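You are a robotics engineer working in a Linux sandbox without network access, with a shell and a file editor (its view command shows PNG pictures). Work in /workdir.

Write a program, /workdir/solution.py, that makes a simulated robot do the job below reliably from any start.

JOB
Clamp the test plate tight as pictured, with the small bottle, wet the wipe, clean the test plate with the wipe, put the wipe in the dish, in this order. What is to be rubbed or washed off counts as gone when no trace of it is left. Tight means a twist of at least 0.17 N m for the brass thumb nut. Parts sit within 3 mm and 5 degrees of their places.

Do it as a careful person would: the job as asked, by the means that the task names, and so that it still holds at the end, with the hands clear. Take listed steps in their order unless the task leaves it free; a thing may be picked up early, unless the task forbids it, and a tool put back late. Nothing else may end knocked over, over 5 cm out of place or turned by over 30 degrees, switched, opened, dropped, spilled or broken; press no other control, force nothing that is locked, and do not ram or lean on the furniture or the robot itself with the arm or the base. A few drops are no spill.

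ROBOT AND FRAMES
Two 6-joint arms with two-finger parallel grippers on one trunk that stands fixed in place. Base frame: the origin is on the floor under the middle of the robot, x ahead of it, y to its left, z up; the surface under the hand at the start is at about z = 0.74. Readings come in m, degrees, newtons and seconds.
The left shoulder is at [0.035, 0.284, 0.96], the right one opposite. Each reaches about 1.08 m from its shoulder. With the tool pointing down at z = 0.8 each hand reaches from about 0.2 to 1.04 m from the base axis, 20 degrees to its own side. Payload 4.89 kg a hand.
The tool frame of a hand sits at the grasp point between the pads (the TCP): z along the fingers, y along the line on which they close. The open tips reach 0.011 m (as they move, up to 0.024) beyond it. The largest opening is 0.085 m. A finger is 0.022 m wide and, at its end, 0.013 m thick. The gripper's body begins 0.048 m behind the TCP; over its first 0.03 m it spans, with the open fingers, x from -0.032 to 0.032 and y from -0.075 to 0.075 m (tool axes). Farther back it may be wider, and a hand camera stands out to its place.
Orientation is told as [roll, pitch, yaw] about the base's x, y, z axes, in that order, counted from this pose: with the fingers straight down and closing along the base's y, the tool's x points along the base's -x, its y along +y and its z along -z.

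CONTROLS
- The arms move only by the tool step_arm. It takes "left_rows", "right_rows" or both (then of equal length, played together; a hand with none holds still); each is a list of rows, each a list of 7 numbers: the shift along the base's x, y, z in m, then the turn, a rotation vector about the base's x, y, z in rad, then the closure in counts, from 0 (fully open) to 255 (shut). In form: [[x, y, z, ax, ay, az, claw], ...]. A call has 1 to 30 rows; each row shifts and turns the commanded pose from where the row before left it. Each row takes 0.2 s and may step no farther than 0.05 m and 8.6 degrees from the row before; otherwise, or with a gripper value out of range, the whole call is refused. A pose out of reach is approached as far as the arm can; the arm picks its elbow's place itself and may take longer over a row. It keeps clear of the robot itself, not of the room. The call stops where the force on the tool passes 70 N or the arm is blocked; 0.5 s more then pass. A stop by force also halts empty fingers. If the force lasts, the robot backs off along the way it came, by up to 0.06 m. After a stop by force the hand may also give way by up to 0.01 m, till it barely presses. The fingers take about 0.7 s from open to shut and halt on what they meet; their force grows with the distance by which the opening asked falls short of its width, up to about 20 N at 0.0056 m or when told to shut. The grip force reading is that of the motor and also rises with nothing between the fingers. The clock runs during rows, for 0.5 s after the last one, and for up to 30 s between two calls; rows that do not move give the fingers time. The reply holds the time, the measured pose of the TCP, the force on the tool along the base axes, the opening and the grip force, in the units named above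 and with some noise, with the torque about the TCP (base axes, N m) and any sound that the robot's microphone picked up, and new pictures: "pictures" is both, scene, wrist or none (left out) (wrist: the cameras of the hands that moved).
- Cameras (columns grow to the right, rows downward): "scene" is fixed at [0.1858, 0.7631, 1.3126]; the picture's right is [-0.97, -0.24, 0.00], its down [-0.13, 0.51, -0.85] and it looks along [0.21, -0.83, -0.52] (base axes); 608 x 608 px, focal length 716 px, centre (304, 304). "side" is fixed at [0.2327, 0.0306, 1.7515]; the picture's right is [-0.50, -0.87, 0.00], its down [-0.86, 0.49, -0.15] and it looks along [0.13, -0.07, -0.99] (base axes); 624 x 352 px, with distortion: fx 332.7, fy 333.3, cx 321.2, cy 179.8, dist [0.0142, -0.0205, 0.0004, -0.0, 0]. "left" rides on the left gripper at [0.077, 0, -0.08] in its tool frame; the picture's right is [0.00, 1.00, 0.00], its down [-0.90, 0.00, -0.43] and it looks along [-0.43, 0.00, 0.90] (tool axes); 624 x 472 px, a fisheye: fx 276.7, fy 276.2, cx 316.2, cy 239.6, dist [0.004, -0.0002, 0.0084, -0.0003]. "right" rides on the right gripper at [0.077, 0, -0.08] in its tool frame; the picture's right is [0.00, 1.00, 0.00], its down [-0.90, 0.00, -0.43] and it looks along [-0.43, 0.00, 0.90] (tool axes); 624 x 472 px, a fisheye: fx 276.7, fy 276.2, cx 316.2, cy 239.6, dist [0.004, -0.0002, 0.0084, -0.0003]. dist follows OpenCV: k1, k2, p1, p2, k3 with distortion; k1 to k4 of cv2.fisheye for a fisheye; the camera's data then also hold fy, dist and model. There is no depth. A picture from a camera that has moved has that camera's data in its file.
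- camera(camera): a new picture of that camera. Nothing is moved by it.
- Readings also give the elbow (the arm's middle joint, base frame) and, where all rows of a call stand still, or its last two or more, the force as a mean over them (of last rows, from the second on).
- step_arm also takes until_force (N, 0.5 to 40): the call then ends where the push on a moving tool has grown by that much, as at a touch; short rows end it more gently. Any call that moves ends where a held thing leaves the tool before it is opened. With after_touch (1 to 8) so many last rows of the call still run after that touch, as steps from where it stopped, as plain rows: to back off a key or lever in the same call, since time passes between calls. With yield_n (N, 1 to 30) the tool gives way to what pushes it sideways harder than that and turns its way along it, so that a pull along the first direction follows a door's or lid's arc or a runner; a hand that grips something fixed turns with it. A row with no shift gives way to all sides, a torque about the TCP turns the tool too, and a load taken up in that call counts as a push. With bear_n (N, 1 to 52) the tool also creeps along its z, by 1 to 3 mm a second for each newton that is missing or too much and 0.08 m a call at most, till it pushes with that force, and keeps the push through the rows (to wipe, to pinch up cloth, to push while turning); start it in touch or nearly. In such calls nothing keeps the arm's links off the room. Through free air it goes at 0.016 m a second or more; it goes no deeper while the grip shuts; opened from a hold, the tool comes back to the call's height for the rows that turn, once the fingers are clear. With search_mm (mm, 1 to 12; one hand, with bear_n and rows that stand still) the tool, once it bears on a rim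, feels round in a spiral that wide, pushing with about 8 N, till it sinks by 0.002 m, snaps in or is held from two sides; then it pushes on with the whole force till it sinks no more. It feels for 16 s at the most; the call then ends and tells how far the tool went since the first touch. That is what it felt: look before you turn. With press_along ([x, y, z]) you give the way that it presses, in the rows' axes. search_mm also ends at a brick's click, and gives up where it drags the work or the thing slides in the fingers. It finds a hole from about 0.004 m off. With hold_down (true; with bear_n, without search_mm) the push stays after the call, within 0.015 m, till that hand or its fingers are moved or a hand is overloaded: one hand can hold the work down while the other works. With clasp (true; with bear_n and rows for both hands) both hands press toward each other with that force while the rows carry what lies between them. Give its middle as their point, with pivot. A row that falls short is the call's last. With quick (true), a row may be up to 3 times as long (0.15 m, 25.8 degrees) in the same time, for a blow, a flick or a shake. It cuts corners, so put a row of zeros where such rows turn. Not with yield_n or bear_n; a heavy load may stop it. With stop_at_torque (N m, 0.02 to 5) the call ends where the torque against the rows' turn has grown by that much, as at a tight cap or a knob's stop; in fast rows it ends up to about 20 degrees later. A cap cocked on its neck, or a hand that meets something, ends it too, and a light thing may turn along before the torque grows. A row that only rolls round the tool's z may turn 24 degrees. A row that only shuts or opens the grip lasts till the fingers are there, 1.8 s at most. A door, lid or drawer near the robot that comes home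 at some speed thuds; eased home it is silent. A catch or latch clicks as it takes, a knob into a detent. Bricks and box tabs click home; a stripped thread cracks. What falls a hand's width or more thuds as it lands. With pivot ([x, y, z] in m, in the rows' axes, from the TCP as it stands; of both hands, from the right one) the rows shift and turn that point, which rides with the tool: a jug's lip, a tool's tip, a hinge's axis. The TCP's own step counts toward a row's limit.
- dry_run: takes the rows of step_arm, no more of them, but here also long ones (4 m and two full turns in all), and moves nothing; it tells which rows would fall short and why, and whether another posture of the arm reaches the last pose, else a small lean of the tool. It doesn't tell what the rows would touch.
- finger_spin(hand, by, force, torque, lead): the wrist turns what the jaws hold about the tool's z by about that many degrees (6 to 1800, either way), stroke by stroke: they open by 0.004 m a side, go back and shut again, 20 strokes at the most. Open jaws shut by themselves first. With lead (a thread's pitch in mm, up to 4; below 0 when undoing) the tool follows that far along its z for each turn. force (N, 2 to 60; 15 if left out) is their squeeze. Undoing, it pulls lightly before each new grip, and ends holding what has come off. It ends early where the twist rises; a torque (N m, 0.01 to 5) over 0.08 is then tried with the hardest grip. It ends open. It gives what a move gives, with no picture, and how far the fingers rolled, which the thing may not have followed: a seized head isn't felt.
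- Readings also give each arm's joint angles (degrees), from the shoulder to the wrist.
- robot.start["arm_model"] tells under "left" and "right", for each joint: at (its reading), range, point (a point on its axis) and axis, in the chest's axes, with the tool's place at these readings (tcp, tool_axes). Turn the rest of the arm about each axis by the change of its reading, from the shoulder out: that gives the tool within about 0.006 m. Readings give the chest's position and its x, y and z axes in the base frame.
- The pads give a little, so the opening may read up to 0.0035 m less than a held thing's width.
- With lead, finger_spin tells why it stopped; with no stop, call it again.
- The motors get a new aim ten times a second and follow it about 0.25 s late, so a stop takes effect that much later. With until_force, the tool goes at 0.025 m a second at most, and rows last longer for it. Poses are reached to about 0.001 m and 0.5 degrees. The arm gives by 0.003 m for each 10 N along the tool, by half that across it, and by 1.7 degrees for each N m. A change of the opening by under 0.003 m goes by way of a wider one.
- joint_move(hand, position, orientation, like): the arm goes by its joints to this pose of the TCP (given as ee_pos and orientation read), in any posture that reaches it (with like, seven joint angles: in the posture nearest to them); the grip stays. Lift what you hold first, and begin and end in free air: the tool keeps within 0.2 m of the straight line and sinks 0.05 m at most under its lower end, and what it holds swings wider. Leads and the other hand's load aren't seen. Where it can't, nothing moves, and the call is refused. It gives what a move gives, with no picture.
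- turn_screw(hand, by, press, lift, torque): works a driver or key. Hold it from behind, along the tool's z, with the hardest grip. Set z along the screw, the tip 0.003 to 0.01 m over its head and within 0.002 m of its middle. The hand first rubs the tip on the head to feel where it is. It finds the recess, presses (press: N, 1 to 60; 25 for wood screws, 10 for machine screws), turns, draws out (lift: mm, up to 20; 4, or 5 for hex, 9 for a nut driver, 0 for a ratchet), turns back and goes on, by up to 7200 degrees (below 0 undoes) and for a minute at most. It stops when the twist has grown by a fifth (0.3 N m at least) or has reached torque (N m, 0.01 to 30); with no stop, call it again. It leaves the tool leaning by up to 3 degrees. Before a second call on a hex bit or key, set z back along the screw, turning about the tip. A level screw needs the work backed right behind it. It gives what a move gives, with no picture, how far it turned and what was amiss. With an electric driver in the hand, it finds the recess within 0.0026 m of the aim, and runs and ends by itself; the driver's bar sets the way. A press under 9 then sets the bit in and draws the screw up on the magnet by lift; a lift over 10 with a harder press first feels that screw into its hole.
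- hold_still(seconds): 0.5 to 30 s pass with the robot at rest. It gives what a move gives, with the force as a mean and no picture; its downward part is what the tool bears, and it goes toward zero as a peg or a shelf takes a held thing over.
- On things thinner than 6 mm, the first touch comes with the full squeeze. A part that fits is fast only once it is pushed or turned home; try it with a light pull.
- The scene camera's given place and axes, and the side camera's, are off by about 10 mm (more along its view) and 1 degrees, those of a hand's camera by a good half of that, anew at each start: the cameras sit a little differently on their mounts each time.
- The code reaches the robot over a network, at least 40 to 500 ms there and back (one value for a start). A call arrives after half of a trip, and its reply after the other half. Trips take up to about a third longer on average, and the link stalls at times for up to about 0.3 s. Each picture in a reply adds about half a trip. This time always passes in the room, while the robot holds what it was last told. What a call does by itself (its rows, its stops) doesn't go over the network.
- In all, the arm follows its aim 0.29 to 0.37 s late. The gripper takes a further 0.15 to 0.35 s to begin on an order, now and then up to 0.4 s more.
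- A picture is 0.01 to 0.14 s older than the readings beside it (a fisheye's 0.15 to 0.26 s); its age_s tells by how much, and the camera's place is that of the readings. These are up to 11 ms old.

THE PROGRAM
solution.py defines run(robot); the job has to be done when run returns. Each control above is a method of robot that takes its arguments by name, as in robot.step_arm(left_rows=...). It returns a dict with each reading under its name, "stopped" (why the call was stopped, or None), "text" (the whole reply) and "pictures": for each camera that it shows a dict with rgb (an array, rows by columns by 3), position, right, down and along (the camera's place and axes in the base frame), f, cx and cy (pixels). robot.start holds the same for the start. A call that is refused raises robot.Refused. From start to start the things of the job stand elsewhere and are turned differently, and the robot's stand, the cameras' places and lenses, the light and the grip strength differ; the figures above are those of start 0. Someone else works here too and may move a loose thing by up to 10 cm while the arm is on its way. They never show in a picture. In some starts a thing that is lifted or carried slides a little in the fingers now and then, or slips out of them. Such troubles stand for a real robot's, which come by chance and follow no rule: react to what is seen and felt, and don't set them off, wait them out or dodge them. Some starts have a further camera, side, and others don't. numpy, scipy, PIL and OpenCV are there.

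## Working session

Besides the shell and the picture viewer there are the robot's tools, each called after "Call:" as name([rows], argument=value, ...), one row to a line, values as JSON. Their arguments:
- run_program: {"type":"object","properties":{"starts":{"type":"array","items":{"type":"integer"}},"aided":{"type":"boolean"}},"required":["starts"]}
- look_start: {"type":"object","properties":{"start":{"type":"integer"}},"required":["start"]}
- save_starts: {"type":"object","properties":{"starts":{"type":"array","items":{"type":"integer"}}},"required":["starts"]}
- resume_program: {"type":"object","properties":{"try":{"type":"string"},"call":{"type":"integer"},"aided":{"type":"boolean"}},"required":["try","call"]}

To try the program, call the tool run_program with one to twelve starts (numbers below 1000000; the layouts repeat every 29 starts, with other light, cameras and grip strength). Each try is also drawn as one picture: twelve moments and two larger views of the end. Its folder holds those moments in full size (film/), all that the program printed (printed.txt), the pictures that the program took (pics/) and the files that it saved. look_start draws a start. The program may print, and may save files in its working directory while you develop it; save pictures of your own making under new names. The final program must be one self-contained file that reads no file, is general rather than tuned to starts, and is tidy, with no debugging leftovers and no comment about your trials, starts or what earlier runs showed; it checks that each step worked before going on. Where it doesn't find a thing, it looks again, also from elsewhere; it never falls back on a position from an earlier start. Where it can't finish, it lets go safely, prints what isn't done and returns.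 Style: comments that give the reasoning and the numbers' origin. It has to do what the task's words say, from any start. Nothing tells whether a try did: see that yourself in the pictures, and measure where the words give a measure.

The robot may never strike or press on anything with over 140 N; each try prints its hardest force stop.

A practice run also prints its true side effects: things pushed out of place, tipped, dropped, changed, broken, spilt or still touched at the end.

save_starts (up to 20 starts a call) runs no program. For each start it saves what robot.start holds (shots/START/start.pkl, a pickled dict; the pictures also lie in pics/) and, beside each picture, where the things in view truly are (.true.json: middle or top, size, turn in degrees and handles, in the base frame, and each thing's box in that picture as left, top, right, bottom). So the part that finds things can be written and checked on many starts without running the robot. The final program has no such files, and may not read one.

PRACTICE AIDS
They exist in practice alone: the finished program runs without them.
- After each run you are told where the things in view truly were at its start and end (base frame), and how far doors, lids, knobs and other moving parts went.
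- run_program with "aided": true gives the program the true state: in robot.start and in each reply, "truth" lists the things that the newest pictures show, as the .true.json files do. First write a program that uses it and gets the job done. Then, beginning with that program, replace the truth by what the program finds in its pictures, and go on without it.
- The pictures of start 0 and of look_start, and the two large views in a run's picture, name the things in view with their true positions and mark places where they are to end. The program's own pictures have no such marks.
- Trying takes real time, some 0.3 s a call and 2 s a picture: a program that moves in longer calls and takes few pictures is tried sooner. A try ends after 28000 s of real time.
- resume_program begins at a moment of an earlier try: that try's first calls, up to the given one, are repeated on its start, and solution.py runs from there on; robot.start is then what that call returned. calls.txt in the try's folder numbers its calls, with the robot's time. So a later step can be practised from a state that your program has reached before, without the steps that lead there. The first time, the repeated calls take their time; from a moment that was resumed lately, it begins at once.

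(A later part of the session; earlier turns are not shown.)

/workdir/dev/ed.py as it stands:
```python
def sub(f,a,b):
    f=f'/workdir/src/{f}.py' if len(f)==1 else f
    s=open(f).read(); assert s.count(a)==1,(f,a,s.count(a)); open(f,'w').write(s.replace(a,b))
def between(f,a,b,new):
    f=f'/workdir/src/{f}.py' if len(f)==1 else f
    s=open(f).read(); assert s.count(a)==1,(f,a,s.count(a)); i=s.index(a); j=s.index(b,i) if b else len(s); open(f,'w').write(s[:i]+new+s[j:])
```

```bash
cd /workdir && cat src/a.py src/b.py src/c.py
```

```text
"""Clamp the test plate, wet the wipe, clean the plate and put the wipe in the dish.

The clamp base is fixed to the table.  It is the frame for the whole job and the target on
which both hand cameras are calibrated.  Loose things are found by colour in top views made
from several pictures, and measured by fitting their edges to close pictures, also in the hand.
Lengths are in m and angles in degrees.  The sizes of things were measured on the parts; those
of the gripper come from its description.
"""
import contextlib
import itertools

import cv2
import numpy as np
from numpy.linalg import inv
from scipy import ndimage, spatial
from scipy.spatial.transform import Rotation

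TABLE = 0.74


class Trouble(Exception):
    """A step went wrong; it may be tried again after a new look."""


# ---------------------------------------------------------------- frames

def frame(x=0.0, y=0.0, z=0.0, yaw=0.0, pitch=0.0, roll=0.0):
    """A frame as a 4 x 4 matrix.  Its first five numbers make a pose; hands never need to roll."""
    a, b, c = np.diag(np.radians([roll, pitch, yaw]))
    return twist([x, y, z, *c]) @ twist([0, 0, 0, *b]) @ twist([0, 0, 0, *a])


def twist(v):
    """The frame of a shift v[:3] and a rotation vector v[3:] (rad)."""
    F = np.eye(4)
    F[:3, :3] = cv2.Rodrigues(np.array(v[3:], float))[0]
    F[:3, 3] = v[:3]
    return F


def step_between(A, B):
    """Shift and rotation vector, in the robot's axes, that lead from frame A to frame B."""
    return np.concatenate([B[:3, 3] - A[:3, 3], Rotation.from_matrix(B[:3, :3] @ A[:3, :3].T).as_rotvec()])


def stepped(A, step):
    B = twist(step)
    B[:3, :3] = B[:3, :3] @ A[:3, :3]
    B[:3, 3] += A[:3, 3]
    return B


def place(F, points):
    return np.asarray(points, float) @ F[:3, :3].T + F[:3, 3]


def local(F, points):
    return (np.asarray(points, float) - F[:3, 3]) @ F[:3, :3]


def yaw_of(F):
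    # Read from the y axis, which stays level however the frame is pitched.
    return np.degrees(np.arctan2(-F[0, 1], F[1, 1]))


def pose_of(F):
    return np.array([*F[:3, 3], yaw_of(F), -np.degrees(np.arcsin(F[2, 0]))])


def raised(pose, by):
    return pose + np.array([0, 0, by, 0, 0])


def at_height(pose, z):
    return raised(pose, z - pose[2])


def subdivide(poses, shift, turn):
    """The poses that follow the first one in steps of at most shift (m) and turn (degrees)."""
    out = []
    for a, b in itertools.pairwise(poses):
        count = int(np.ceil(max(np.linalg.norm((b - a)[:3]) / shift, np.linalg.norm((b - a)[3:]) / turn) - 1e-6))
        out += [a + (b - a) * (k + 1) / count for k in range(count)]
    return out


def wrap(angle, period=360.0):
    return (angle + period / 2) % period - period / 2


def apart(A, B):
    return np.hypot(*(A[:2, 3] - B[:2, 3]))


def ramp(x, low, high):
    return np.clip((x - low) / (high - low), 0, 1)


# ---------------------------------------------------------------- the gripper's shape

def claw_for(opening):
    """Closure count that gives this opening (measured on the gripper)."""
    return int(round(np.interp(opening, [0, 0.018, 0.035, 0.052, 0.085], [255, 200, 150, 100, 0])))


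def tip_depth(opening):
    """How far the fingertips reach beyond the TCP; they swing forward as they shut."""
    return np.interp(opening, [0.025, 0.035, 0.052, 0.07, 0.085], [0.024, 0.0232, 0.0208, 0.0165, 0.011])


def gripper_balls(opening):
    """The gripper as balls (x, y, z, radius) in the hand frame.

    The hand frame sits at the TCP and is parallel to the robot's axes when the orientation
    reads zero: z leads back to the wrist, the fingers close along y, the camera is at -x.
    """
    tip, pad = -tip_depth(opening), opening / 2
    balls = [(0, 0, 0.078, 0.032), (0, 0, 0.105, 0.04), (0, 0, 0.135, 0.04), (0, 0, 0.17, 0.042),
             (-0.084, 0, 0.094, 0.026), (-0.05, 0, 0.105, 0.032), (-0.035, 0, 0.135, 0.038),  # camera and bracket
             (0.035, 0, 0.1, 0.03), (0.03, 0, 0.125, 0.034)]  # the box across from it
    for side in (-1, 1):
        balls += [(x, side * (pad + 0.0065), tip + z, 0.0065)
                  for x in (-0.005, 0.005) for z in (0.005, 0.014, 0.023, 0.032, 0.041)]
        balls += [(x, side * (pad + y), tip + z, 0.011)
                  for x in (-0.007, 0.007) for y, z in ((0.011, 0.054), (0.023, 0.054))]
        balls += [(0, side * (0.046 + pad / 4), 0.062, 0.018), (0, side * 0.046, 0.085, 0.018),
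                  (0, side * (0.018 + pad / 2), tip + 0.074, 0.018)]
    return np.array(balls)


def carried(F, balls):
    return np.c_[place(F, balls[:, :3]), balls[:, 3]]


def gap(balls, blocks):
    """The least distance between balls and blocks; a block is a frame, half sizes and a rounding."""
    return min(((np.linalg.norm(np.maximum(abs(local(F, balls[:, :3])) - half, 0), axis=1) - balls[:, 3]).min()
                - radius for F, half, radius in blocks), default=1.0)


def swept(poses, balls):
    """The balls of a hand at many places on its way through the poses."""
    return np.concatenate([carried(frame(*pose), balls) for pose in [poses[0], *subdivide(poses, 0.015, 8)]])


# ---------------------------------------------------------------- pictures

class View:
    """A picture of a hand's fisheye camera."""

    def __init__(self, picture, hand, hand_frame, opening):
        self.rgb = picture["rgb"].astype(np.float32)
        self.hand, self.hand_frame, self.opening = hand, hand_frame, opening
        u, _, vt = np.linalg.svd(np.array([picture["right"], picture["down"], picture["along"]]).T)
        self.given = np.eye(4)
        self.given[:3, :3], self.given[:3, 3] = u @ vt, picture["position"]
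        self.focal = np.array([picture["f"], picture["fy"]])
        self.centre = np.array([picture["cx"], picture["cy"]])
        self.dist = picture["dist"]
        self.table_colour = None

    @property
    def camera(self):
        F = self.given @ self.hand.mount
        F[:2, 3] -= self.hand.bias
        return F

    def project(self, points, camera=None):
        p = local(self.camera if camera is None else camera, points)
        r = np.hypot(p[..., 0], p[..., 1]) + 1e-12
        t = np.arctan2(r, p[..., 2])
        t = t * np.polyval([*self.dist[::-1], 1], t * t)
        return p[..., :2] * (t / r)[..., None] * self.focal + self.centre

    def free_pixels(self, margin=0.003):
        """Mask of the pixels that are inside the lens circle and not hidden by the fingers."""
        rows, cols = self.rgb.shape[:2]
        mask = np.zeros((rows, cols), np.uint8)
        cv2.circle(mask, (cols // 2, rows // 2), int(0.48 * cols), 1, -1)
        mask[:4] = mask[-4:] = 0
        balls = gripper_balls(self.opening)
        balls = balls[balls[:, 2] < 0.09]
        centres = place(self.hand_frame, balls[:, :3])
        distance = np.linalg.norm(centres - self.camera[:3, 3], axis=1)
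        for (u, v), r in zip(self.project(centres), (balls[:, 3] + margin) / distance * self.focal[0]):
            cv2.circle(mask, (int(u), int(v)), int(r + 1), 0, -1)
        return mask

    def sample(self, pixels, image=None):
        """Colours (or the values of another image) at an array of pixels."""
        grid = pixels.astype(np.float32).reshape(-1, pixels.shape[-2], 2)
        out = cv2.remap(self.rgb if image is None else image, grid, None, cv2.INTER_LINEAR)
        return out.reshape(pixels.shape[:-1] + out.shape[2:])

    def colours(self, points):
        """Colours at world points, divided by the table's, and which of the points are seen."""
        pixels = self.project(points)
        return self.sample(pixels) / self.table_colour, self.sample(pixels, self.free_pixels()) > 0

    def balance(self, base):
        """Take the table's colour from the ground round the base, most of which is bare."""
        x, y = np.meshgrid(np.arange(-0.11, 0.26, 0.008), np.arange(-0.29, 0.42, 0.008))
        ground = np.stack([x, y, 0 * x], -1)[(abs(x) > 0.11) | (abs(y) > 0.145)]
        pixels = self.project(place(base, ground))
        rgb = self.sample(pixels)[self.sample(pixels, self.free_pixels()) > 0] + 1
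        tint = rgb / rgb.mean(1, keepdims=True)
        if self.hand.tint is None:
            self.hand.tint = np.median(tint, 0)
        bare = np.abs(tint - self.hand.tint).max(1) < 0.04
        if bare.sum() > 40:
            self.hand.brightness = np.median(rgb[bare].mean(1))
        self.table_colour = (self.hand.tint * self.hand.brightness).astype(np.float32)


# ---------------------------------------------------------------- fitting edges

# Weights on the table-balanced (r, g, b) that are higher inside a thing than round it.
DARK, RED, BLUE, YELLOW = (-1 / 3, -1 / 3, -1 / 3), (1, -1, 0), (-1, 0, 1), (0.5, 0.5, -1)
ANY = (0, 0, 0)  # for an edge whose background may be lighter or darker


def edge_points(xy, normal, z, colour, wall=0.0, fillet=0.0):
    """Rows of: point on a top edge, level outward normal, colour weights, wall, fillet.

    Where the camera sees the wall under an edge, the outline is the wall's foot.  A wall of
    nan means that the edge is used only where it is the outline itself.
    """
    return np.array([[*p, z, *n, 0, *colour, wall, fillet] for p, n in zip(xy, normal)])


def rectangle(x0, x1, y0, y1, z, colour, spacing=0.004, **more):
    xy, normal = [], []
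    for a, b, n in (((x0, y0), (x1, y0), (0, -1)), ((x0, y1), (x1, y1), (0, 1)),
                    ((x0, y0), (x0, y1), (-1, 0)), ((x1, y0), (x1, y1), (1, 0))):
        length = np.hypot(b[0] - a[0], b[1] - a[1])
        count, corner = max(10, int(length / spacing)), min(0.2, 0.008 / length)
        xy += [np.add(a, t * np.subtract(b, a)) for t in np.linspace(corner, 1 - corner, count)]
        normal += [n] * count
    return edge_points(xy, normal, z, colour, **more)


def circle(x, y, radius, z, colour, count=32, **more):
    turn = np.linspace(0, 2 * np.pi, count, endpoint=False)
    normal = np.stack([np.cos(turn), np.sin(turn)], 1)
    return edge_points(normal * radius + (x, y), normal, z, colour, **more)


def outline(edges, F, view, blockers):
    """The edge points that this view should show, moved onto the outline (in the frame F)."""
    eye = local(F, view.camera[:3, 3])
    point, normal, wall, fillet = edges[:, :3].copy(), edges[:, 3:6], edges[:, 9], edges[:, 10]
    facing = ((eye - point) * normal).sum(1)
    point[:, 2] -= np.where(facing > 0, np.nan_to_num(wall), 0)
    # On a rounded edge the outline lies where the ray grazes the rounding.
    graze = np.cross(point - eye, np.cross([0, 0, 1], normal))
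    graze *= np.sign((graze * normal).sum(1, keepdims=True)) / np.linalg.norm(graze, axis=1, keepdims=True)
    point += fillet[:, None] * (graze - normal - [0, 0, 1])
    world = place(F, point)
    seen = view.sample(view.project(world), view.free_pixels()) > 0
    seen &= ~(np.isnan(wall) & (facing > -0.01)) & ~hidden(world, view.camera[:3, 3], blockers)
    return point[seen], normal[seen], edges[seen, 6:9]


def hidden(points, eye, blockers):
    """Which points lie behind one of the blocks."""
    out = np.zeros(len(points), bool)
    rays = points - eye
    length = (rays ** 2).sum(1)
    for F, half, radius in blockers:
        start, size = local(F, eye), np.add(half, radius + 0.001)
        near = start @ start - (rays @ (F[:3, 3] - eye)) ** 2 / length < size @ size
        ray = rays[near] @ F[:3, :3] + 1e-12
        a, b = (-size - start) / ray, (size - start) / ray
        out[near] |= np.minimum(a, b).max(1) < np.minimum(np.maximum(a, b).min(1), 1)
    return out


def find_edges(view, F, point, normal, colour, reach):
    """Look across each edge point, up to reach to both sides, for the strongest colour step.

    Gives the pixels found, the pixel normals and which steps are clear enough to count.
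    """
    pixel = view.project(place(F, point))
    along = view.project(place(F, point + 0.001 * np.cross([0, 0, 1], normal))) - pixel
    out = view.project(place(F, point + 0.001 * normal)) - pixel
    along /= np.linalg.norm(along, axis=1, keepdims=True)
    across = along[:, ::-1] * [1, -1]
    per_mm = (across * out).sum(1)
    across *= np.sign(per_mm)[:, None]
    window = np.clip(abs(per_mm) * reach * 1000, 1.5, 30)
    s = np.arange(-int(window.max()) - 5, int(window.max()) + 5.1, 0.5)
    line = pixel[:, None] + across[:, None] * s[:, None]
    rgb = sum(view.sample(line + side * along[:, None]) for side in (-1, 0, 1)) / 3 / view.table_colour
    change, s = rgb[:, :-4] - rgb[:, 4:], s[2:-2]
    step = np.where(colour.any(1, keepdims=True), (change * colour[:, None]).sum(2), abs(change).mean(2))
    best = np.where(abs(s) <= window[:, None], step, -9).argmax(1)
    near = best[:, None] + np.arange(-4, 5)
    values = np.take_along_axis(step, near, 1)
    peak = values[:, 4]
    weight = np.clip(values - 0.5 * peak[:, None], 0, None) + 1e-9
    shift = (weight * s[near]).sum(1) / weight.sum(1)
    clear = (peak > 0.05) & (peak >= values[:, 2:7].max(1))
    return pixel + across * shift[:, None], across, clear


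def fit(edges, F, views, spread, reach=0.006, blockers=()):
    """Move the frame F till the edges lie on those in the views.

    spread tells how far F may be off along and about its own axes (m, rad; zero holds it).
    Six more entries let the mount of the views' camera be fitted too.  Gives the new frame and
    the share of the visible edges that were found in place: of those that face x or of those
    that face y, whichever is less, as a bar shifted along itself still matches with its sides.
    """
    spread = np.r_[spread, np.zeros(12 - len(spread))]
    free, x = np.flatnonzero(spread), np.zeros(12)

    def misses(x, found):
        at, mount = F @ twist(x[:6]), twist(x[6:])
        return np.concatenate([((view.project(place(at, point), view.camera @ mount) - pixel) * across).sum(1)
                               for view, point, pixel, across in found])

    shown = [(view, *outline(edges, F, view, blockers)) for view in views]
    shown = [item for item in shown if len(item[1])]
    mount_before = views[0].hand.mount
    for window in np.geomspace(reach, 0.0007, 5):
        views[0].hand.mount = mount_before @ twist(x[6:])
        steps = [find_edges(view, F @ twist(x[:6]), *rest, window) for view, *rest in shown]
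        views[0].hand.mount = mount_before
        found = [(view, point[clear], pixel[clear], across[clear])
                 for (view, point, _, _), (pixel, across, clear) in zip(shown, steps)]
        if sum(len(item[1]) for item in found) < 12:
            return F, 0.0
        for _ in range(4):
            # Gauss-Newton with Cauchy weights, so that stray edges count for little.
            miss = misses(x, found)
            J = np.stack([(misses(x + 1e-5 * np.eye(12)[i], found) - miss) / 1e-5 for i in free], 1)
            weight = 1 / (1 + (miss / max(0.4, 1.5 * np.median(abs(miss)))) ** 2)
            prior = 1 / spread[free] ** 2
            x[free] -= np.linalg.solve((J.T * weight) @ J + np.diag(prior), J.T @ (weight * miss) + prior * x[free])
    views[0].hand.mount = mount_before @ twist(x[6:])
    good = np.concatenate([clear for _, _, clear in steps])
    good[good] = abs(misses(x, found)) < 1.5
    facing = np.concatenate([normal[:, :2] for _, _, normal, _ in shown]) ** 2
    return F @ twist(x[:6]), (good @ facing / (facing.sum(0) + 1)).min()


# ---------------------------------------------------------------- the things of the job

class Thing:
    """A thing with its frame at the middle of its underside and x along its length.

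    size is its box, tone tells from table-balanced colours how much a spot looks like it,
    edges are fitted to pictures, and blocks (middle, half sizes, rounding) stand for it when
    the hand has to keep clear.  period is the turn after which it looks the same (0: round).
    level is the height of what shows its tone, and from_above are other edges for steep views.
    """

    def __init__(self, name, size, tone, edges, period, blocks=None, level=None, from_above=None):
        self.name, self.size, self.tone, self.edges, self.period = name, np.array(size), tone, edges, period
        self.outlines = [edges] if from_above is None else [edges, from_above]
        self.shape = blocks or [((0, 0, size[2] / 2), self.size / 2, 0.0)]
        self.level = size[2] * 0.7 if level is None else level
        self.balls = np.array([(*np.add(middle, p), radius) for middle, half, radius in self.shape for p in
                               itertools.product(*(np.linspace(-h, h, int(np.ceil(h / 0.01)) + 1) for h in half))])
        self.frame, self.hint = None, None

    def lose(self, near):
        """The thing's place is no longer known; it is likely to be near this frame."""
        self.frame, self.hint = None, frame(*near[:2, 3], TABLE, yaw_of(near))

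    def blocks(self, F=None):
        F = self.frame if F is None else F
        return [] if F is None else [(F @ frame(*middle), half, radius) for middle, half, radius in self.shape]

    def template(self, u, v):
        """The tone expected at these spots: 1 on the thing, 0 in a rim round it, else nan."""
        if self.period:
            outside = np.maximum(abs(u) - self.size[0] / 2, abs(v) - self.size[1] / 2)
        else:
            outside = np.hypot(u, v) - self.size[0] / 2
        return np.where(outside < 0.012, 1 - ramp(outside, -0.001, 0.003), np.nan)

    def settle(self, F, views, blockers, reach=0.007):
        """Fit the thing where it rests, level and at the height of F; gives its frame and the fit's quality."""
        spread = [0.01, 0.01, 0, 0, 0, 0.1 * bool(self.period)]
        return max((fit(edges, F, views, spread, reach, blockers) for edges in self.outlines), key=lambda found: found[1])


class Bottle(Thing):
    """It is found by its blue cap; x points the way that the open lid hangs."""

    def settle(self, F, views, blockers, reach=0.007):
        F, quality = super().settle(F, views, blockers, reach)
        # The lid is a blue disc of the same size, but only the cap has the white shoulder all round it.
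        shoulder = top_view(grey_tone, views, place(F, circle(0, 0, 0.02, 0.123, ANY)[None, :, :3]), [])
        return self.turn_to_lid(F, views), quality * np.nan_to_num(shoulder, nan=0.8).mean() ** 2

    @staticmethod
    def turn_to_lid(F, views):
        """Turn the frame so that x points where the lid, a disc leaning 50 degrees, is seen."""
        disc = place(frame(0.031, 0, 0.162, pitch=-50), circle(0, 0, 0.012, 0, ANY, 16)[:, :3])
        turns = np.arange(0, 360, 4)
        tone = top_view(navy_tone, views, np.array([place(F @ frame(yaw=turn), disc) for turn in turns]), [])
        score = ndimage.gaussian_filter1d(np.nan_to_num(tone, nan=0.3).mean(1), 3, mode="wrap")
        return F @ frame(yaw=turns[score.argmax()])


class Plate(Thing):
    """The plate looks pale, with two blue pictures and a step wedge that tell its turn."""

    def template(self, u, v):
        tone = 0.35 * super().template(u, v)
        tone[(abs(abs(u) - 0.045) < 0.041) & (abs(v - 0.001) < 0.0335)] = 1
        tone[(abs(u + 0.02) < 0.024) & (abs(v + 0.0415) < 0.005)] = 1
        tone[np.hypot(u - 0.046, v - 0.003) < 0.031] = 0.55
        tone[(v > -0.018) & (abs(u + 0.046) < 0.5 * (0.022 - v))] = 0.4
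        return tone


def chroma(rgb, weights):
    """A colour difference with the brightness divided out, so that shadows don't count."""
    return rgb @ np.array(weights, np.float32) / (rgb.mean(-1) + 0.02)


# The limits lie between the table (0) and the things: bare metal and white cloth read about
# 0.25 on BLUE, the print and the cap 0.5 to 1, the red bar 1.2 on RED, brass 1 on YELLOW.
def grey_tone(rgb):
    return ramp(chroma(rgb, BLUE), 0.04, 0.16)


def print_tone(rgb):
    return ramp(chroma(rgb, BLUE), 0.0, 0.75)


def red_tone(rgb):
    return ramp(chroma(rgb, RED), 0.35, 0.8)


def brass_tone(rgb):
    return ramp(chroma(rgb, YELLOW), 0.12, 0.45) * (1 - red_tone(rgb))


def navy_tone(rgb):
    return ramp(chroma(rgb, BLUE), 0.36, 0.54) * (1 - ramp(rgb[..., 1], 0.75, 0.9))


def dark_tone(rgb):
    return 1 - ramp(rgb.mean(-1), 0.6, 0.85)


BASE_TOP, SHEET = 0.016, 0.0006
PLATE_TOP = BASE_TOP + SHEET
STUD_X, STUD_Y, STUD_TOP = 0.054, 0.060, 0.037
PIN_X, PIN_TOP = -0.063, 0.0275
CAP = (-1, 0, 0.7)  # blue, and darker than the white shoulder
HOLE = (0.5, 0, -1)  # a hole is darker or, with the table behind it, less blue than the metal


def make_base():
    studs = [((STUD_X, y, STUD_TOP / 2), (0, 0, STUD_TOP / 2 - 0.003), 0.003) for y in (-STUD_Y, STUD_Y)]
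    pins = [((PIN_X, y, PIN_TOP / 2), (0, 0, PIN_TOP / 2 - 0.003), 0.003) for y in (-0.11, 0.11)]
    # The foot lies in its own shadow, so only the rounded top edges are used.
    edges = rectangle(-0.1003, 0.1003, -0.1353, 0.1353, BASE_TOP, DARK, wall=np.nan, fillet=0.0025)
    return Thing("base", (0.2, 0.27, BASE_TOP), dark_tone, edges, 180,
                 [((0, 0, BASE_TOP / 2), (0.1, 0.135, BASE_TOP / 2), 0)] + studs + pins, BASE_TOP)


def make_plate():
    # The lip stands along the +y edge, next to the holes.
    edges = np.concatenate([rectangle(x0, x1, -0.0327, 0.0343, SHEET, BLUE, 0.003)
                            for x0, x1 in ((-0.086, -0.004), (0.004, 0.086))])
    edges = edges[(abs(edges[:, 0] - 0.046) > 0.021) | (edges[:, 4] < 0.5)]  # the flower reaches the rim
    wedge = rectangle(-0.06, 0.0035, -0.0466, -0.0367, SHEET, BLUE, 0.003)
    rim = rectangle(-0.1, 0.1, -0.075, 0.075, SHEET, BLUE, 0.008)
    edges = np.concatenate([edges, wedge[wedge[:, 4] < -0.5], rim[rim[:, 4] < 0.5]]
                           + [circle(x, STUD_X, 0.0036, SHEET, HOLE, 16) for x in (-STUD_Y, STUD_Y)])
    return Plate("plate", (0.2, 0.15, 0.018), print_tone, edges, 360,
                 [((0, 0, 0), (0.1, 0.075, SHEET / 2), 0), ((0, 0.075, 0.009), (0.1, SHEET / 2, 0.009), 0)], SHEET)


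def make_head_bar():
    # Its side walls mirror the table, so the top edges count from every side.
    edges = np.concatenate([rectangle(-0.095, 0.095, -0.011, 0.011, 0.013, ANY)]
                           + [circle(x, 0, 0.0034, 0.013, DARK, 20) for x in (-STUD_Y, STUD_Y)])
    return Thing("silver bar", (0.19, 0.022, 0.013), grey_tone, edges, 180)


def make_tail_bar():
    return Thing("red bar", (0.24, 0.018, 0.015), red_tone,
                 rectangle(-0.1198, 0.1198, -0.0088, 0.0088, 0.015, RED, wall=0.015), 180)


def make_nut():
    # A knurled disc on a narrower collar.
    edges = np.r_[circle(0, 0, 0.0122, 0.0142, YELLOW, 40, wall=0.0102), circle(0, 0, 0.0038, 0.0142, DARK, 16)]
    return Thing("nut", (0.025, 0.025, 0.015), brass_tone, edges, 0, [((0, 0, 0.0075), (0, 0, 0), 0.0125)])


def make_bottle():
    blocks = [((0, 0, 0.06), (0, 0, 0.05), 0.025), ((0, 0, 0.137), (0, 0, 0), 0.02),
              ((0.031, 0, 0.162), (0, 0, 0), 0.019)]
    # From aside the foot of the cap's wall stands out; from above, its top.
    foot, top = (circle(0, 0, 0.016, 0.147, CAP, 40, wall=wall) for wall in (0.017, 0))
    return Bottle("bottle", (0.034, 0.034, 0.175), navy_tone, foot, 0, blocks, 0.141, top)


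def make_wipe():
    return Thing("wipe", (0.076, 0.076, 0.005), grey_tone,
                 rectangle(-0.038, 0.038, -0.038, 0.038, 0.005, BLUE, wall=0.003), 90)


def make_dish():
    walls = [((x * 0.061, y * 0.051, 0.011), (0.004 if x else 0.065, 0.004 if y else 0.055, 0.011), 0)
             for x, y in ((1, 0), (-1, 0), (0, 1), (0, -1))]
    # The rim overhangs, so that in steep views its near side is an outline too.
    far_rim, rim = (rectangle(-0.065, 0.065, -0.055, 0.055, 0.022, BLUE, wall=wall) for wall in (np.nan, 0))
    return Thing("dish", (0.13, 0.11, 0.022), grey_tone, far_rim, 180, walls, from_above=rim)


# ---------------------------------------------------------------- searching

def top_view(tone, views, points, blockers):
    """The mean tone over the views at a grid of world points; nan where none sees them."""
    total, weights = 0.0, 0.0
    for view in views:
        rgb, seen = view.colours(points)
        seen &= ~hidden(points.reshape(-1, 3), view.camera[:3, 3], blockers).reshape(seen.shape)
        # Flat views smear whatever has height, so steep ones count most; under 20 degrees not at all.
        ray = view.camera[:3, 3] - points
        steep = ray[..., 2] / np.linalg.norm(ray, axis=-1)
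        weight = np.where(seen & (steep > 0.34), steep ** 8, 0)
        total, weights = total + weight * tone(rgb), weights + weight
    return np.where(weights > 0, total / (weights + 1e-12), np.nan)


def likely_places(thing, views, area, blockers, cell, doubtful=None):
    """Slide and turn the thing's template over a top view; gives the three best (score, frame).

    area is a frame on the surface and the x and y limits of the search in it.  Where
    doubtful(x, y) is true, bare table doesn't count against the thing.
    """
    F, (x0, x1), (y0, y1) = area
    x, y = np.meshgrid(np.arange(x0, x1, cell), np.arange(y0, y1, cell), indexing="ij")
    tone = top_view(thing.tone, views, place(F, np.stack([x, y, 0 * x + thing.level], -1)), blockers)
    if doubtful:
        tone[doubtful(x, y) & (tone < 0.15)] = np.nan
    seen = np.isfinite(tone).astype(np.float32)
    tone = np.nan_to_num(tone).astype(np.float32)
    half = int(np.hypot(*thing.size[:2]) / 2 / cell) + 6
    a, b = np.mgrid[-half:half + 1, -half:half + 1] * cell

    def correlate(image, kernel):
        return cv2.filter2D(image, -1, kernel.astype(np.float32), borderType=cv2.BORDER_CONSTANT)

    turns = np.arange(0, thing.period or 1, 4)
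    scores = []
    for turn in np.radians(turns):
        t = thing.template(a * np.cos(turn) + b * np.sin(turn), b * np.cos(turn) - a * np.sin(turn))
        w = np.isfinite(t) / np.isfinite(t).sum()
        variance, t = np.nanvar(t), np.nan_to_num(t)
        error = correlate(tone ** 2, w) - 2 * correlate(tone, w * t) + correlate(seen, w * t * t)
        # 1 is a perfect match and 0 no better than a plain surface; what is hidden proves nothing.
        match = 1 - error / np.maximum(correlate(seen, w), 0.05) / variance
        scores.append(match * np.sqrt(abs(correlate(seen, t / t.sum()))))
    scores, out = np.array(scores), []
    for _ in range(3):
        k, i, j = np.unravel_index(scores.argmax(), scores.shape)
        out.append((scores[k, i, j], F @ frame(x[i, j], y[i, j], 0, turns[k])))
        alike = abs(wrap(turns - turns[k], thing.period or 360)) < 30
        scores[alike, max(i - 6, 0):i + 7, max(j - 6, 0):j + 7] = -1
    return out


def cloth_patches(rgb, ground, seen):
    """Masks of the patches of cloth colour in a top view (2 mm cells) where it differs from an earlier one.

    The colour alone won't do: metal has much the same.  The wipe covers 30 to 58 square cm.
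    """
    rgb, ground = (ndimage.gaussian_filter(image, (1, 1, 0)) for image in (rgb, ground))
    mask = seen & (abs(rgb - ground).max(-1) > 0.04) & (abs(chroma(rgb, BLUE) - 0.19) < 0.1) & (rgb.mean(-1) > 0.55)
    mask = ndimage.binary_closing(ndimage.binary_opening(mask, iterations=2), iterations=4)
    labels, count = ndimage.label(ndimage.binary_fill_holes(mask))
    return [labels == k + 1 for k in range(count) if 8 < (labels == k + 1).sum() * 0.04 < 80]


def search(thing, views, area, blockers, cell=0.003, doubtful=None):
    """How well the thing's look and edges match the views at best (0: nowhere), and its frame there."""
    best = 0.0, None
    for score, F in likely_places(thing, views, area, blockers, cell, doubtful):
        if score > 0.35:
            F, quality = thing.settle(F, views, blockers, 2.5 * cell)
            if quality > 0.3 and score * quality > best[0]:
                best = score * quality, F
    return best
```

```bash
cd /workdir && cat src/d.py && sed -n 1,140p src/e.py
```

```text
# ---------------------------------------------------------------- an arm and its hand

class Arm:
    """The kinematics of an arm, from the robot's own description of it."""

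    def __init__(self, start, side):
        model, chest, tool = start["arm_model"][side], np.eye(4), np.eye(4)
        chest[:3, :3], chest[:3, 3] = np.transpose(start["chest axes"]), start["chest position"]
        tool[:3, :3], tool[:3, 3] = np.transpose(model["tool_axes"]) * [-1, 1, -1], model["tcp"]
        self.used = np.any(model["axis"], 1)
        self.rest, self.hand = np.radians(model["at"])[self.used], chest @ tool
        self.points = place(chest, model["point"])[self.used]
        self.axes = np.array(model["axis"])[self.used] @ chest[:3, :3].T
        # Keep 4 degrees from each stop, the elbow from lying straight or folding onto the
        # body, and the wrist's middle joint 28 degrees from where two axes line up.
        self.limits = np.array(model["range"])[self.used] + [4, -4]
        self.limits[2], self.limits[4] = (15, 153), (28, 152)

    def forward(self, joints):
        """The hand's frame, and a point on each joint's axis and its direction."""
        T, points, axes = np.eye(4), [], []
        for point, axis, turn in zip(self.points, self.axes, joints - self.rest):
            points.append(place(T, point))
            axes.append(T[:3, :3] @ axis)
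            link = twist([0, 0, 0, *axis * turn])
            link[:3, 3] = point - link[:3, :3] @ point
            T = T @ link
        return T @ self.hand, np.array(points), np.array(axes)

    def solve(self, pose, joints):
        """Joints near the given ones that reach the pose (damped Newton steps), or None."""
        goal = frame(*pose)
        for _ in range(16):
            F, points, axes = self.forward(joints)
            miss = step_between(F, goal)
            if abs(miss).max() < 0.002:
                return joints
            J = np.r_[np.cross(axes, F[:3, 3] - points).T, axes.T]
            step = J.T @ np.linalg.solve(J @ J.T + 1e-5 * np.eye(6), miss)
            joints = joints + step * min(1, 0.6 / abs(step).max())
        return None

    def excess(self, joints):
        """How far each joint is beyond its limits."""
        return abs(np.clip(np.degrees(joints), *self.limits.T) - np.degrees(joints))

    def allows(self, joints, blocks, excess=0.0):
        """Whether the joints are within their limits and the links, as balls of 0.065 m, are clear."""
        if joints is None or np.any(self.excess(joints) > excess):
            return False
        F, points, _ = self.forward(joints)
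        links = [*np.linspace(points[2], points[3], 5), points[4], place(F, [0, 0, 0.242])]
        return gap(np.c_[links, np.full(len(links), 0.065)], blocks) > 0.005

    def strain(self, pose):
        """A cost that grows as the wrist, 0.242 m behind the TCP, comes close to the shoulder or the trunk."""
        wrist = place(frame(*pose), [0, 0, 0.242])
        return ramp(0.35 - np.hypot(*(wrist - self.points[0])[:2]), 0, 0.08) + ramp(0.3 - wrist[0], 0, 0.1)

    def posture(self, pose, blocks):
        """The joints at this pose, or None.  The last joint has under a full turn, so they are unique."""
        joints = self.rest
        for share in (0, 0.5, 1) if abs(pose[4]) > 20 else (1,):
            solved = self.solve(pose * [1, 1, 1, 1, share], joints)
            joints = joints if solved is None and share < 1 else solved
        if joints is not None:
            joints = np.r_[joints[:-1], wrap(joints[-1], 2 * np.pi)]
        return joints if self.allows(joints, blocks) else None

    def follow(self, poses, joints, blocks):
        """The joints at the end of a way through the poses, or None if the arm can't take it."""
        excess = 1.5 * self.excess(joints)  # a joint that has strayed must be let back
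        for pose in subdivide(poses, 0.08, 25):
            joints = self.solve(pose, joints)
            if not self.allows(joints, blocks, excess):
                return None
        return joints


class Hand:
    """Moves one hand and keeps its readings, its camera's calibration and what it holds."""

    def __init__(self, robot, side):
        self.robot, self.side, self.arm = robot, side, Arm(robot.start, side)
        self.sign = 1 if side == "left" else -1
        self.mount, self.bias, self.tint, self.brightness, self.base = np.eye(4), np.zeros(2), None, None, None
        self.claw, self.load, self.hold, self.release, self.sounds = 0, None, None, None, ""
        self.note(robot.start)
        self.forget_aim()

    def note(self, reply):
        self.reply = reply
        self.frame = frame(*reply[self.side + "_ee_pos"], *reply[self.side + "_orientation"][::-1])
        self.joints = np.radians(reply[self.side + "_joint angles"])[self.arm.used]
        self.opening, self.grip = reply[self.side + "_opening"], reply[self.side + "_finger_force"]
        self.sounds += str(reply.get("heard", ""))
        if self.load and "left the tool" in (reply.get("stopped") or ""):
            self.load.lose(self.frame @ self.hold)
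            self.load = None

    def forget_aim(self):
        # Rows count from the commanded pose, which can't be read.  The hand lands some 0.3 mm
        # and 0.15 degrees round it, so it is tracked here and corrected by a running mean.
        self.aim, self.landings = self.frame.copy(), 0

    @property
    def pose(self):
        return pose_of(self.aim)

    def view(self):
        return View(self.reply["pictures"][self.side], self, self.frame, self.opening)

    def from_here(self, poses):
        """The present pose and the given ones, with whole turns taken out of the first step."""
        turns = poses[0][3] - self.pose[3] - wrap(poses[0][3] - self.pose[3])
        return [self.pose] + [np.subtract(pose, [0, 0, 0, turns, 0]) for pose in poses]

    def steps(self, poses, shift, turn):
        frames = [self.aim] + [frame(*pose) for pose in subdivide(self.from_here(poses), shift, turn)]
        return [step_between(A, B) for A, B in itertools.pairwise(frames)]

    def reaches(self, poses):
        """The robot's own word on a way; it also knows its trunk and the other arm."""
        for coarse in (1, 1.5, 2.5, 4):
            steps = self.steps(poses, 0.15 * coarse, 40 * coarse)
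            if len(steps) <= 30:
                break
        try:
            reply = self.robot.dry_run(**{self.side + "_rows": [[*step.tolist(), self.claw] for step in steps]})
        except self.robot.Refused:
            return True  # too long to ask about; the way has passed this program's own checks
        return "fall short" not in reply["text"]

    def play(self, steps, claws=None, look=False, **options):
        """Send rows.  Tells whether they ended at a touch that was asked for."""
        claws = [self.claw] * len(steps) if claws is None else claws
        self.claw = claws[-1]
        rows = [[*map(float, step), int(claw)] for step, claw in zip(steps, claws)]
        # The arm is 0.37 s late and a picture 0.26 s old at most; two rows more let both catch up.
        rows += [[0.0] * 6 + [int(self.claw)]] * (2 if look else 0)
        while rows:
            part, rows = rows[:30], rows[30:]
            pictures = {"pictures": "wrist"} if look and not rows else {}
            self.note(self.robot.step_arm(**{self.side + "_rows": part}, **pictures, **options))
            for row in part:
                self.aim = stepped(self.aim, row[:6])
            stopped = self.reply["stopped"] or ""
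            if "as much as was asked" in stopped:
                way = np.array(part[0][:3]) / np.linalg.norm(part[0][:3])
                self.aim[:3, 3] += way * (way @ (self.frame - self.aim)[:3, 3])
                return True
            if stopped or "bear_n" in options or "out of reach" in self.reply["text"]:
                self.forget_aim()
            if stopped or "out of reach" in self.reply["text"]:
                raise Trouble(stopped or f"the {self.side} hand fell short")
        return False

    def move(self, *poses, claw=None, pace=0.045, look=False):
        """Go through the poses in straight lines, at most pace m in each row."""
        self.claw = self.claw if claw is None else claw
        steps = self.steps(poses, pace, min(8, 250 * pace)) or [np.zeros(6)]
        self.play(steps, look=look)
        # The motors ignore a change of aim under 1 mm or 0.5 degrees, so only larger ones teach anything.
        fresh = np.repeat([np.linalg.norm(steps[-1][:3]) > 0.004, np.linalg.norm(steps[-1][3:]) > 0.025], 3)
        self.landings = np.minimum(self.landings + fresh, 6)
        self.aim = stepped(self.aim, step_between(self.aim, self.frame) * fresh / np.maximum(self.landings, 1))

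    def lift(self, by, **options):
        self.move(raised(self.pose, by), **options)

    def lower(self, depth, force=2.5, pace=0.001):
        """Go straight down, gently; tells whether something was touched on the way."""
        count = max(1, int(np.ceil(depth / pace)))
        return self.play([[0, 0, -depth / count, 0, 0, 0]] * count, until_force=force)

    def set_claw(self, claw, look=False):
        self.play([np.zeros(6)], [claw], look)

    def close(self, claws):
        """Close by these counts, one in each row, and remember the opening that lets go again."""
        self.release = self.claw
        self.play(np.zeros((len(claws), 6)), claws)

    def gather(self, waist):
        """Close on cloth, with the fingertips pressed on the ground, in steps of about 10 mm.

        Bunched flat, it pushes back at this waist.  If it arches up, the fingers close on till it does.
        """
        self.release = self.claw
        for opening in [*np.linspace(self.opening, waist, int((self.opening - waist) / 0.01) + 2),
                        *np.arange(waist - 0.004, 0.002, -0.004)]:
            # Cloth that only gives way can be reported as lost; whether it is held shows on lifting.
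            with contextlib.suppress(Trouble):
                self.play(np.zeros((3, 6)), [claw_for(opening)] * 3, bear_n=4)
            print("DBG gather", self.opening, self.grip)
            if opening <= waist and self.grip > 2.2:
                break
        self.lift(0.003)

    def open(self, opening=None):
        self.load, claw, self.release = None, claw_for(opening) if opening else self.release, None
        self.set_claw(claw)

    def take(self, thing):
        """Note that the thing is between the fingers, and try it with a light pull: no part weighs over 3 N."""
        self.load, self.hold = thing, inv(self.frame) @ thing.frame
        if self.play([[0, 0, 0.002, 0, 0, 0]] * 4, until_force=6):
            raise Trouble(f"the {thing.name} is held fast")

    def backed(self, by):
        """The pose farther back along the fingers."""
        return pose_of(self.aim @ frame(z=by))

    def balls(self, opening=None):
        """The gripper and what it holds, as balls in the hand frame."""
        balls = gripper_balls(self.opening if opening is None else opening)
        return balls if self.load is None else np.r_[balls, carried(self.hold, self.load.balls)]


# ---------------------------------------------------------------- looking and getting about

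HIGH = 0.97  # a TCP height at which the fingertips pass 30 mm over the bottle, the tallest loose thing


class Room:
    """What is known of the work place, and how a hand looks at it and moves through it.

    One hand works at a time; the other waits at the side.
    """

    def __init__(self, robot):
        self.robot, self.hands = robot, [Hand(robot, "right"), Hand(robot, "left")]
        self.hand = self.hands[0]
        self.base, self.plate, self.head_bar, self.tail_bar = make_base(), make_plate(), make_head_bar(), make_tail_bar()
        self.bottle, self.wipe, self.dish, self.nuts = make_bottle(), make_wipe(), make_dish(), [make_nut(), make_nut()]
        # What stands out best comes first, as each find hides its place from the later searches.
        self.things = [self.bottle, self.tail_bar, self.plate, self.dish, self.wipe, self.head_bar, *self.nuts]
        self.whim, self.dice = 0.0, np.random.default_rng(0)

    def on_base(self, *pose):
        return self.base.frame @ frame(*pose)

    # ----- obstacles

    def furniture(self, *wanted):
        """The leaflet's leaning stand (wherever along the bench it is), the wall and the scrap tray.

        The stand's foot is 0.27 m or more behind the base's middle, and behind any thing that is wanted.
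        """
        foot = max([0.27] + [local(self.base.frame, place(thing.frame, thing.balls[:, :3]))[:, 0].max() + 0.02
                             for thing in wanted if thing and thing.frame is not None])
        return [(self.on_base(foot, 0.06, 0, 0, 36) @ frame(0.02, 0, 0.165), (0.02, 0.34, 0.165), 0),
                (self.on_base(0.63, 0, 0), (0.1, 2, 2), 0), (self.on_base(0.05, 0.505, 0), (0.15, 0.07, 0.035), 0)]

    def blocks(self, *left_out):
        things = [thing for thing in [self.base, *self.things] if thing not in left_out]
        return [block for thing in things for block in thing.blocks()] + self.furniture(*left_out)

    def tall_blocks(self, *left_out):
        """What the links of an arm could meet."""
        table = (self.on_base(0, 0, -0.02), (2, 2, 0.02), 0)
        return [table] + self.furniture() + ([] if self.bottle in left_out else self.bottle.blocks())

    def blockers(self, thing, level=0.0):
        """What may hide a thing that rests at this level above the table."""
        out = self.base.blocks()[:1] if level < BASE_TOP / 2 else []
        if self.hand.load not in (None, thing):
            out += self.hand.load.blocks(self.hand.frame @ self.hand.hold)
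        for other in self.things:
            if other is not thing and other is not self.hand.load and other.frame is not None:
                if other is not self.plate and other.frame[2, 3] + other.size[2] > TABLE + level + 0.002:
                    out += [(other.frame @ frame(z=0.011), other.size / 2, 0)] if other is self.dish else other.blocks()
        return out

    # ----- ways

    def route(self, hand, start, goal, joints, balls, floor, left_out=()):
        """A way up, across and down, at the lowest clear height from floor on, and the joints at its end.

        Failing that, a higher way may take the forearm over the bottle, and a lower one reaches farther out.
        """
        blocks, short = self.blocks(*left_out), wrap(goal[3] - start[3])
        for lowest, via, turn in itertools.product(dict.fromkeys((floor, HIGH + 0.1, 0)), (False, True),
                                                   (short, short - np.copysign(360, short))):
            end = np.r_[goal[:3], start[3] + turn, goal[4]]
            middle = [np.r_[self.on_base(0.03)[:3, 3], (start[3:] + end[3:]) / 2]] if via else []
            # The way slants to an end that lies higher.
            for z in np.arange(max(min(start[2], end[2]), lowest), 1.2, 0.01):
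                across = [at_height(pose, max(z, pose[2])) for pose in (start, *middle, end)]
                if gap(swept(across, balls), blocks) > 0.015:
                    arrived = hand.arm.follow([start, *across, end], joints, self.tall_blocks(*left_out))
                    if arrived is not None:
                        return [*across, end], arrived
                    break
        return None, None

    def travel(self, goal, claw=None, **options):
        """Take the working hand to a pose.  Loads stay low, so that a slip does little harm."""
        hand = self.hand
        floor = 0 if hand.load or np.hypot(*(goal - hand.pose)[:2]) < 0.03 else HIGH
        widens = claw is not None and claw < hand.claw
        balls = np.r_[hand.balls(), hand.balls(0.085)] if widens else hand.balls()
        way, _ = self.route(hand, hand.pose, goal, hand.joints, balls, floor, [hand.load])
        if way is None:
            raise Trouble(f"the {hand.side} hand has no clear way")
        if widens and hand.pose[2] < way[0][2]:
            hand.move(way[0])  # the fingers spread only where there is room for it
        hand.move(*way, claw=claw, **options)

    def use(self, hand):
        """Let this hand work, after the other has gone to its side."""
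        if hand is not self.hand:
            self.park()
            self.hand = hand
            # The two arms' readings differ by some tenths of a mm, so each has its own base.
            self.base.frame = self.base.frame if hand.base is None else hand.base

    def park(self):
        aside = np.array([0.38, 0.55 * self.hand.sign, 1.15, 0, 0])
        if apart(self.hand.frame, frame(*aside)) > 0.01:
            self.travel(aside, claw=0)

    def choose(self, options, left_out=()):
        """The cheapest option that its arm can do, or None; that hand then is the working one.

        An option is a cost, a hand, legs and a note for the caller.  A leg is a list of poses
        that the hand goes through; from leg to leg it travels.  After a failure the costs
        are blurred, so that the next attempt goes another way.
        """
        options = sorted(options, key=lambda option: option[0] + self.whim * self.dice.random()
                         + 0.25 * (option[1] is not self.hand))
        links, known, refusals = self.tall_blocks(*left_out), {}, 0

        def key(hand, leg):
            return hand.side, np.round(leg, 3).tobytes()

        def in_reach(hand, leg):
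            if key(hand, leg) not in known:
                joints = hand.arm.posture(leg[0], links)
                known[key(hand, leg)] = joints is not None and hand.arm.follow(leg, joints, links) is not None
            return known[key(hand, leg)]

        def accepted(hand, legs):
            way = self.whole_way(hand, legs, left_out)
            if way:
                self.use(hand)
            return bool(way) and hand.reaches(way)

        for _, hand, legs, note in options:
            if refusals < 40 and all(in_reach(hand, leg) for leg in legs):
                if accepted(hand, legs):
                    return legs, note
                # Options share legs, so it pays to find out which ones are to blame.
                known.update({key(hand, leg): len(legs) > 1 and accepted(hand, [leg]) for leg in legs})
                print("DBG refused", hand.side, [(leg[0].round(2).tolist(), known[key(hand, leg)]) for leg in legs])
                refusals += 1
        return None, None
```

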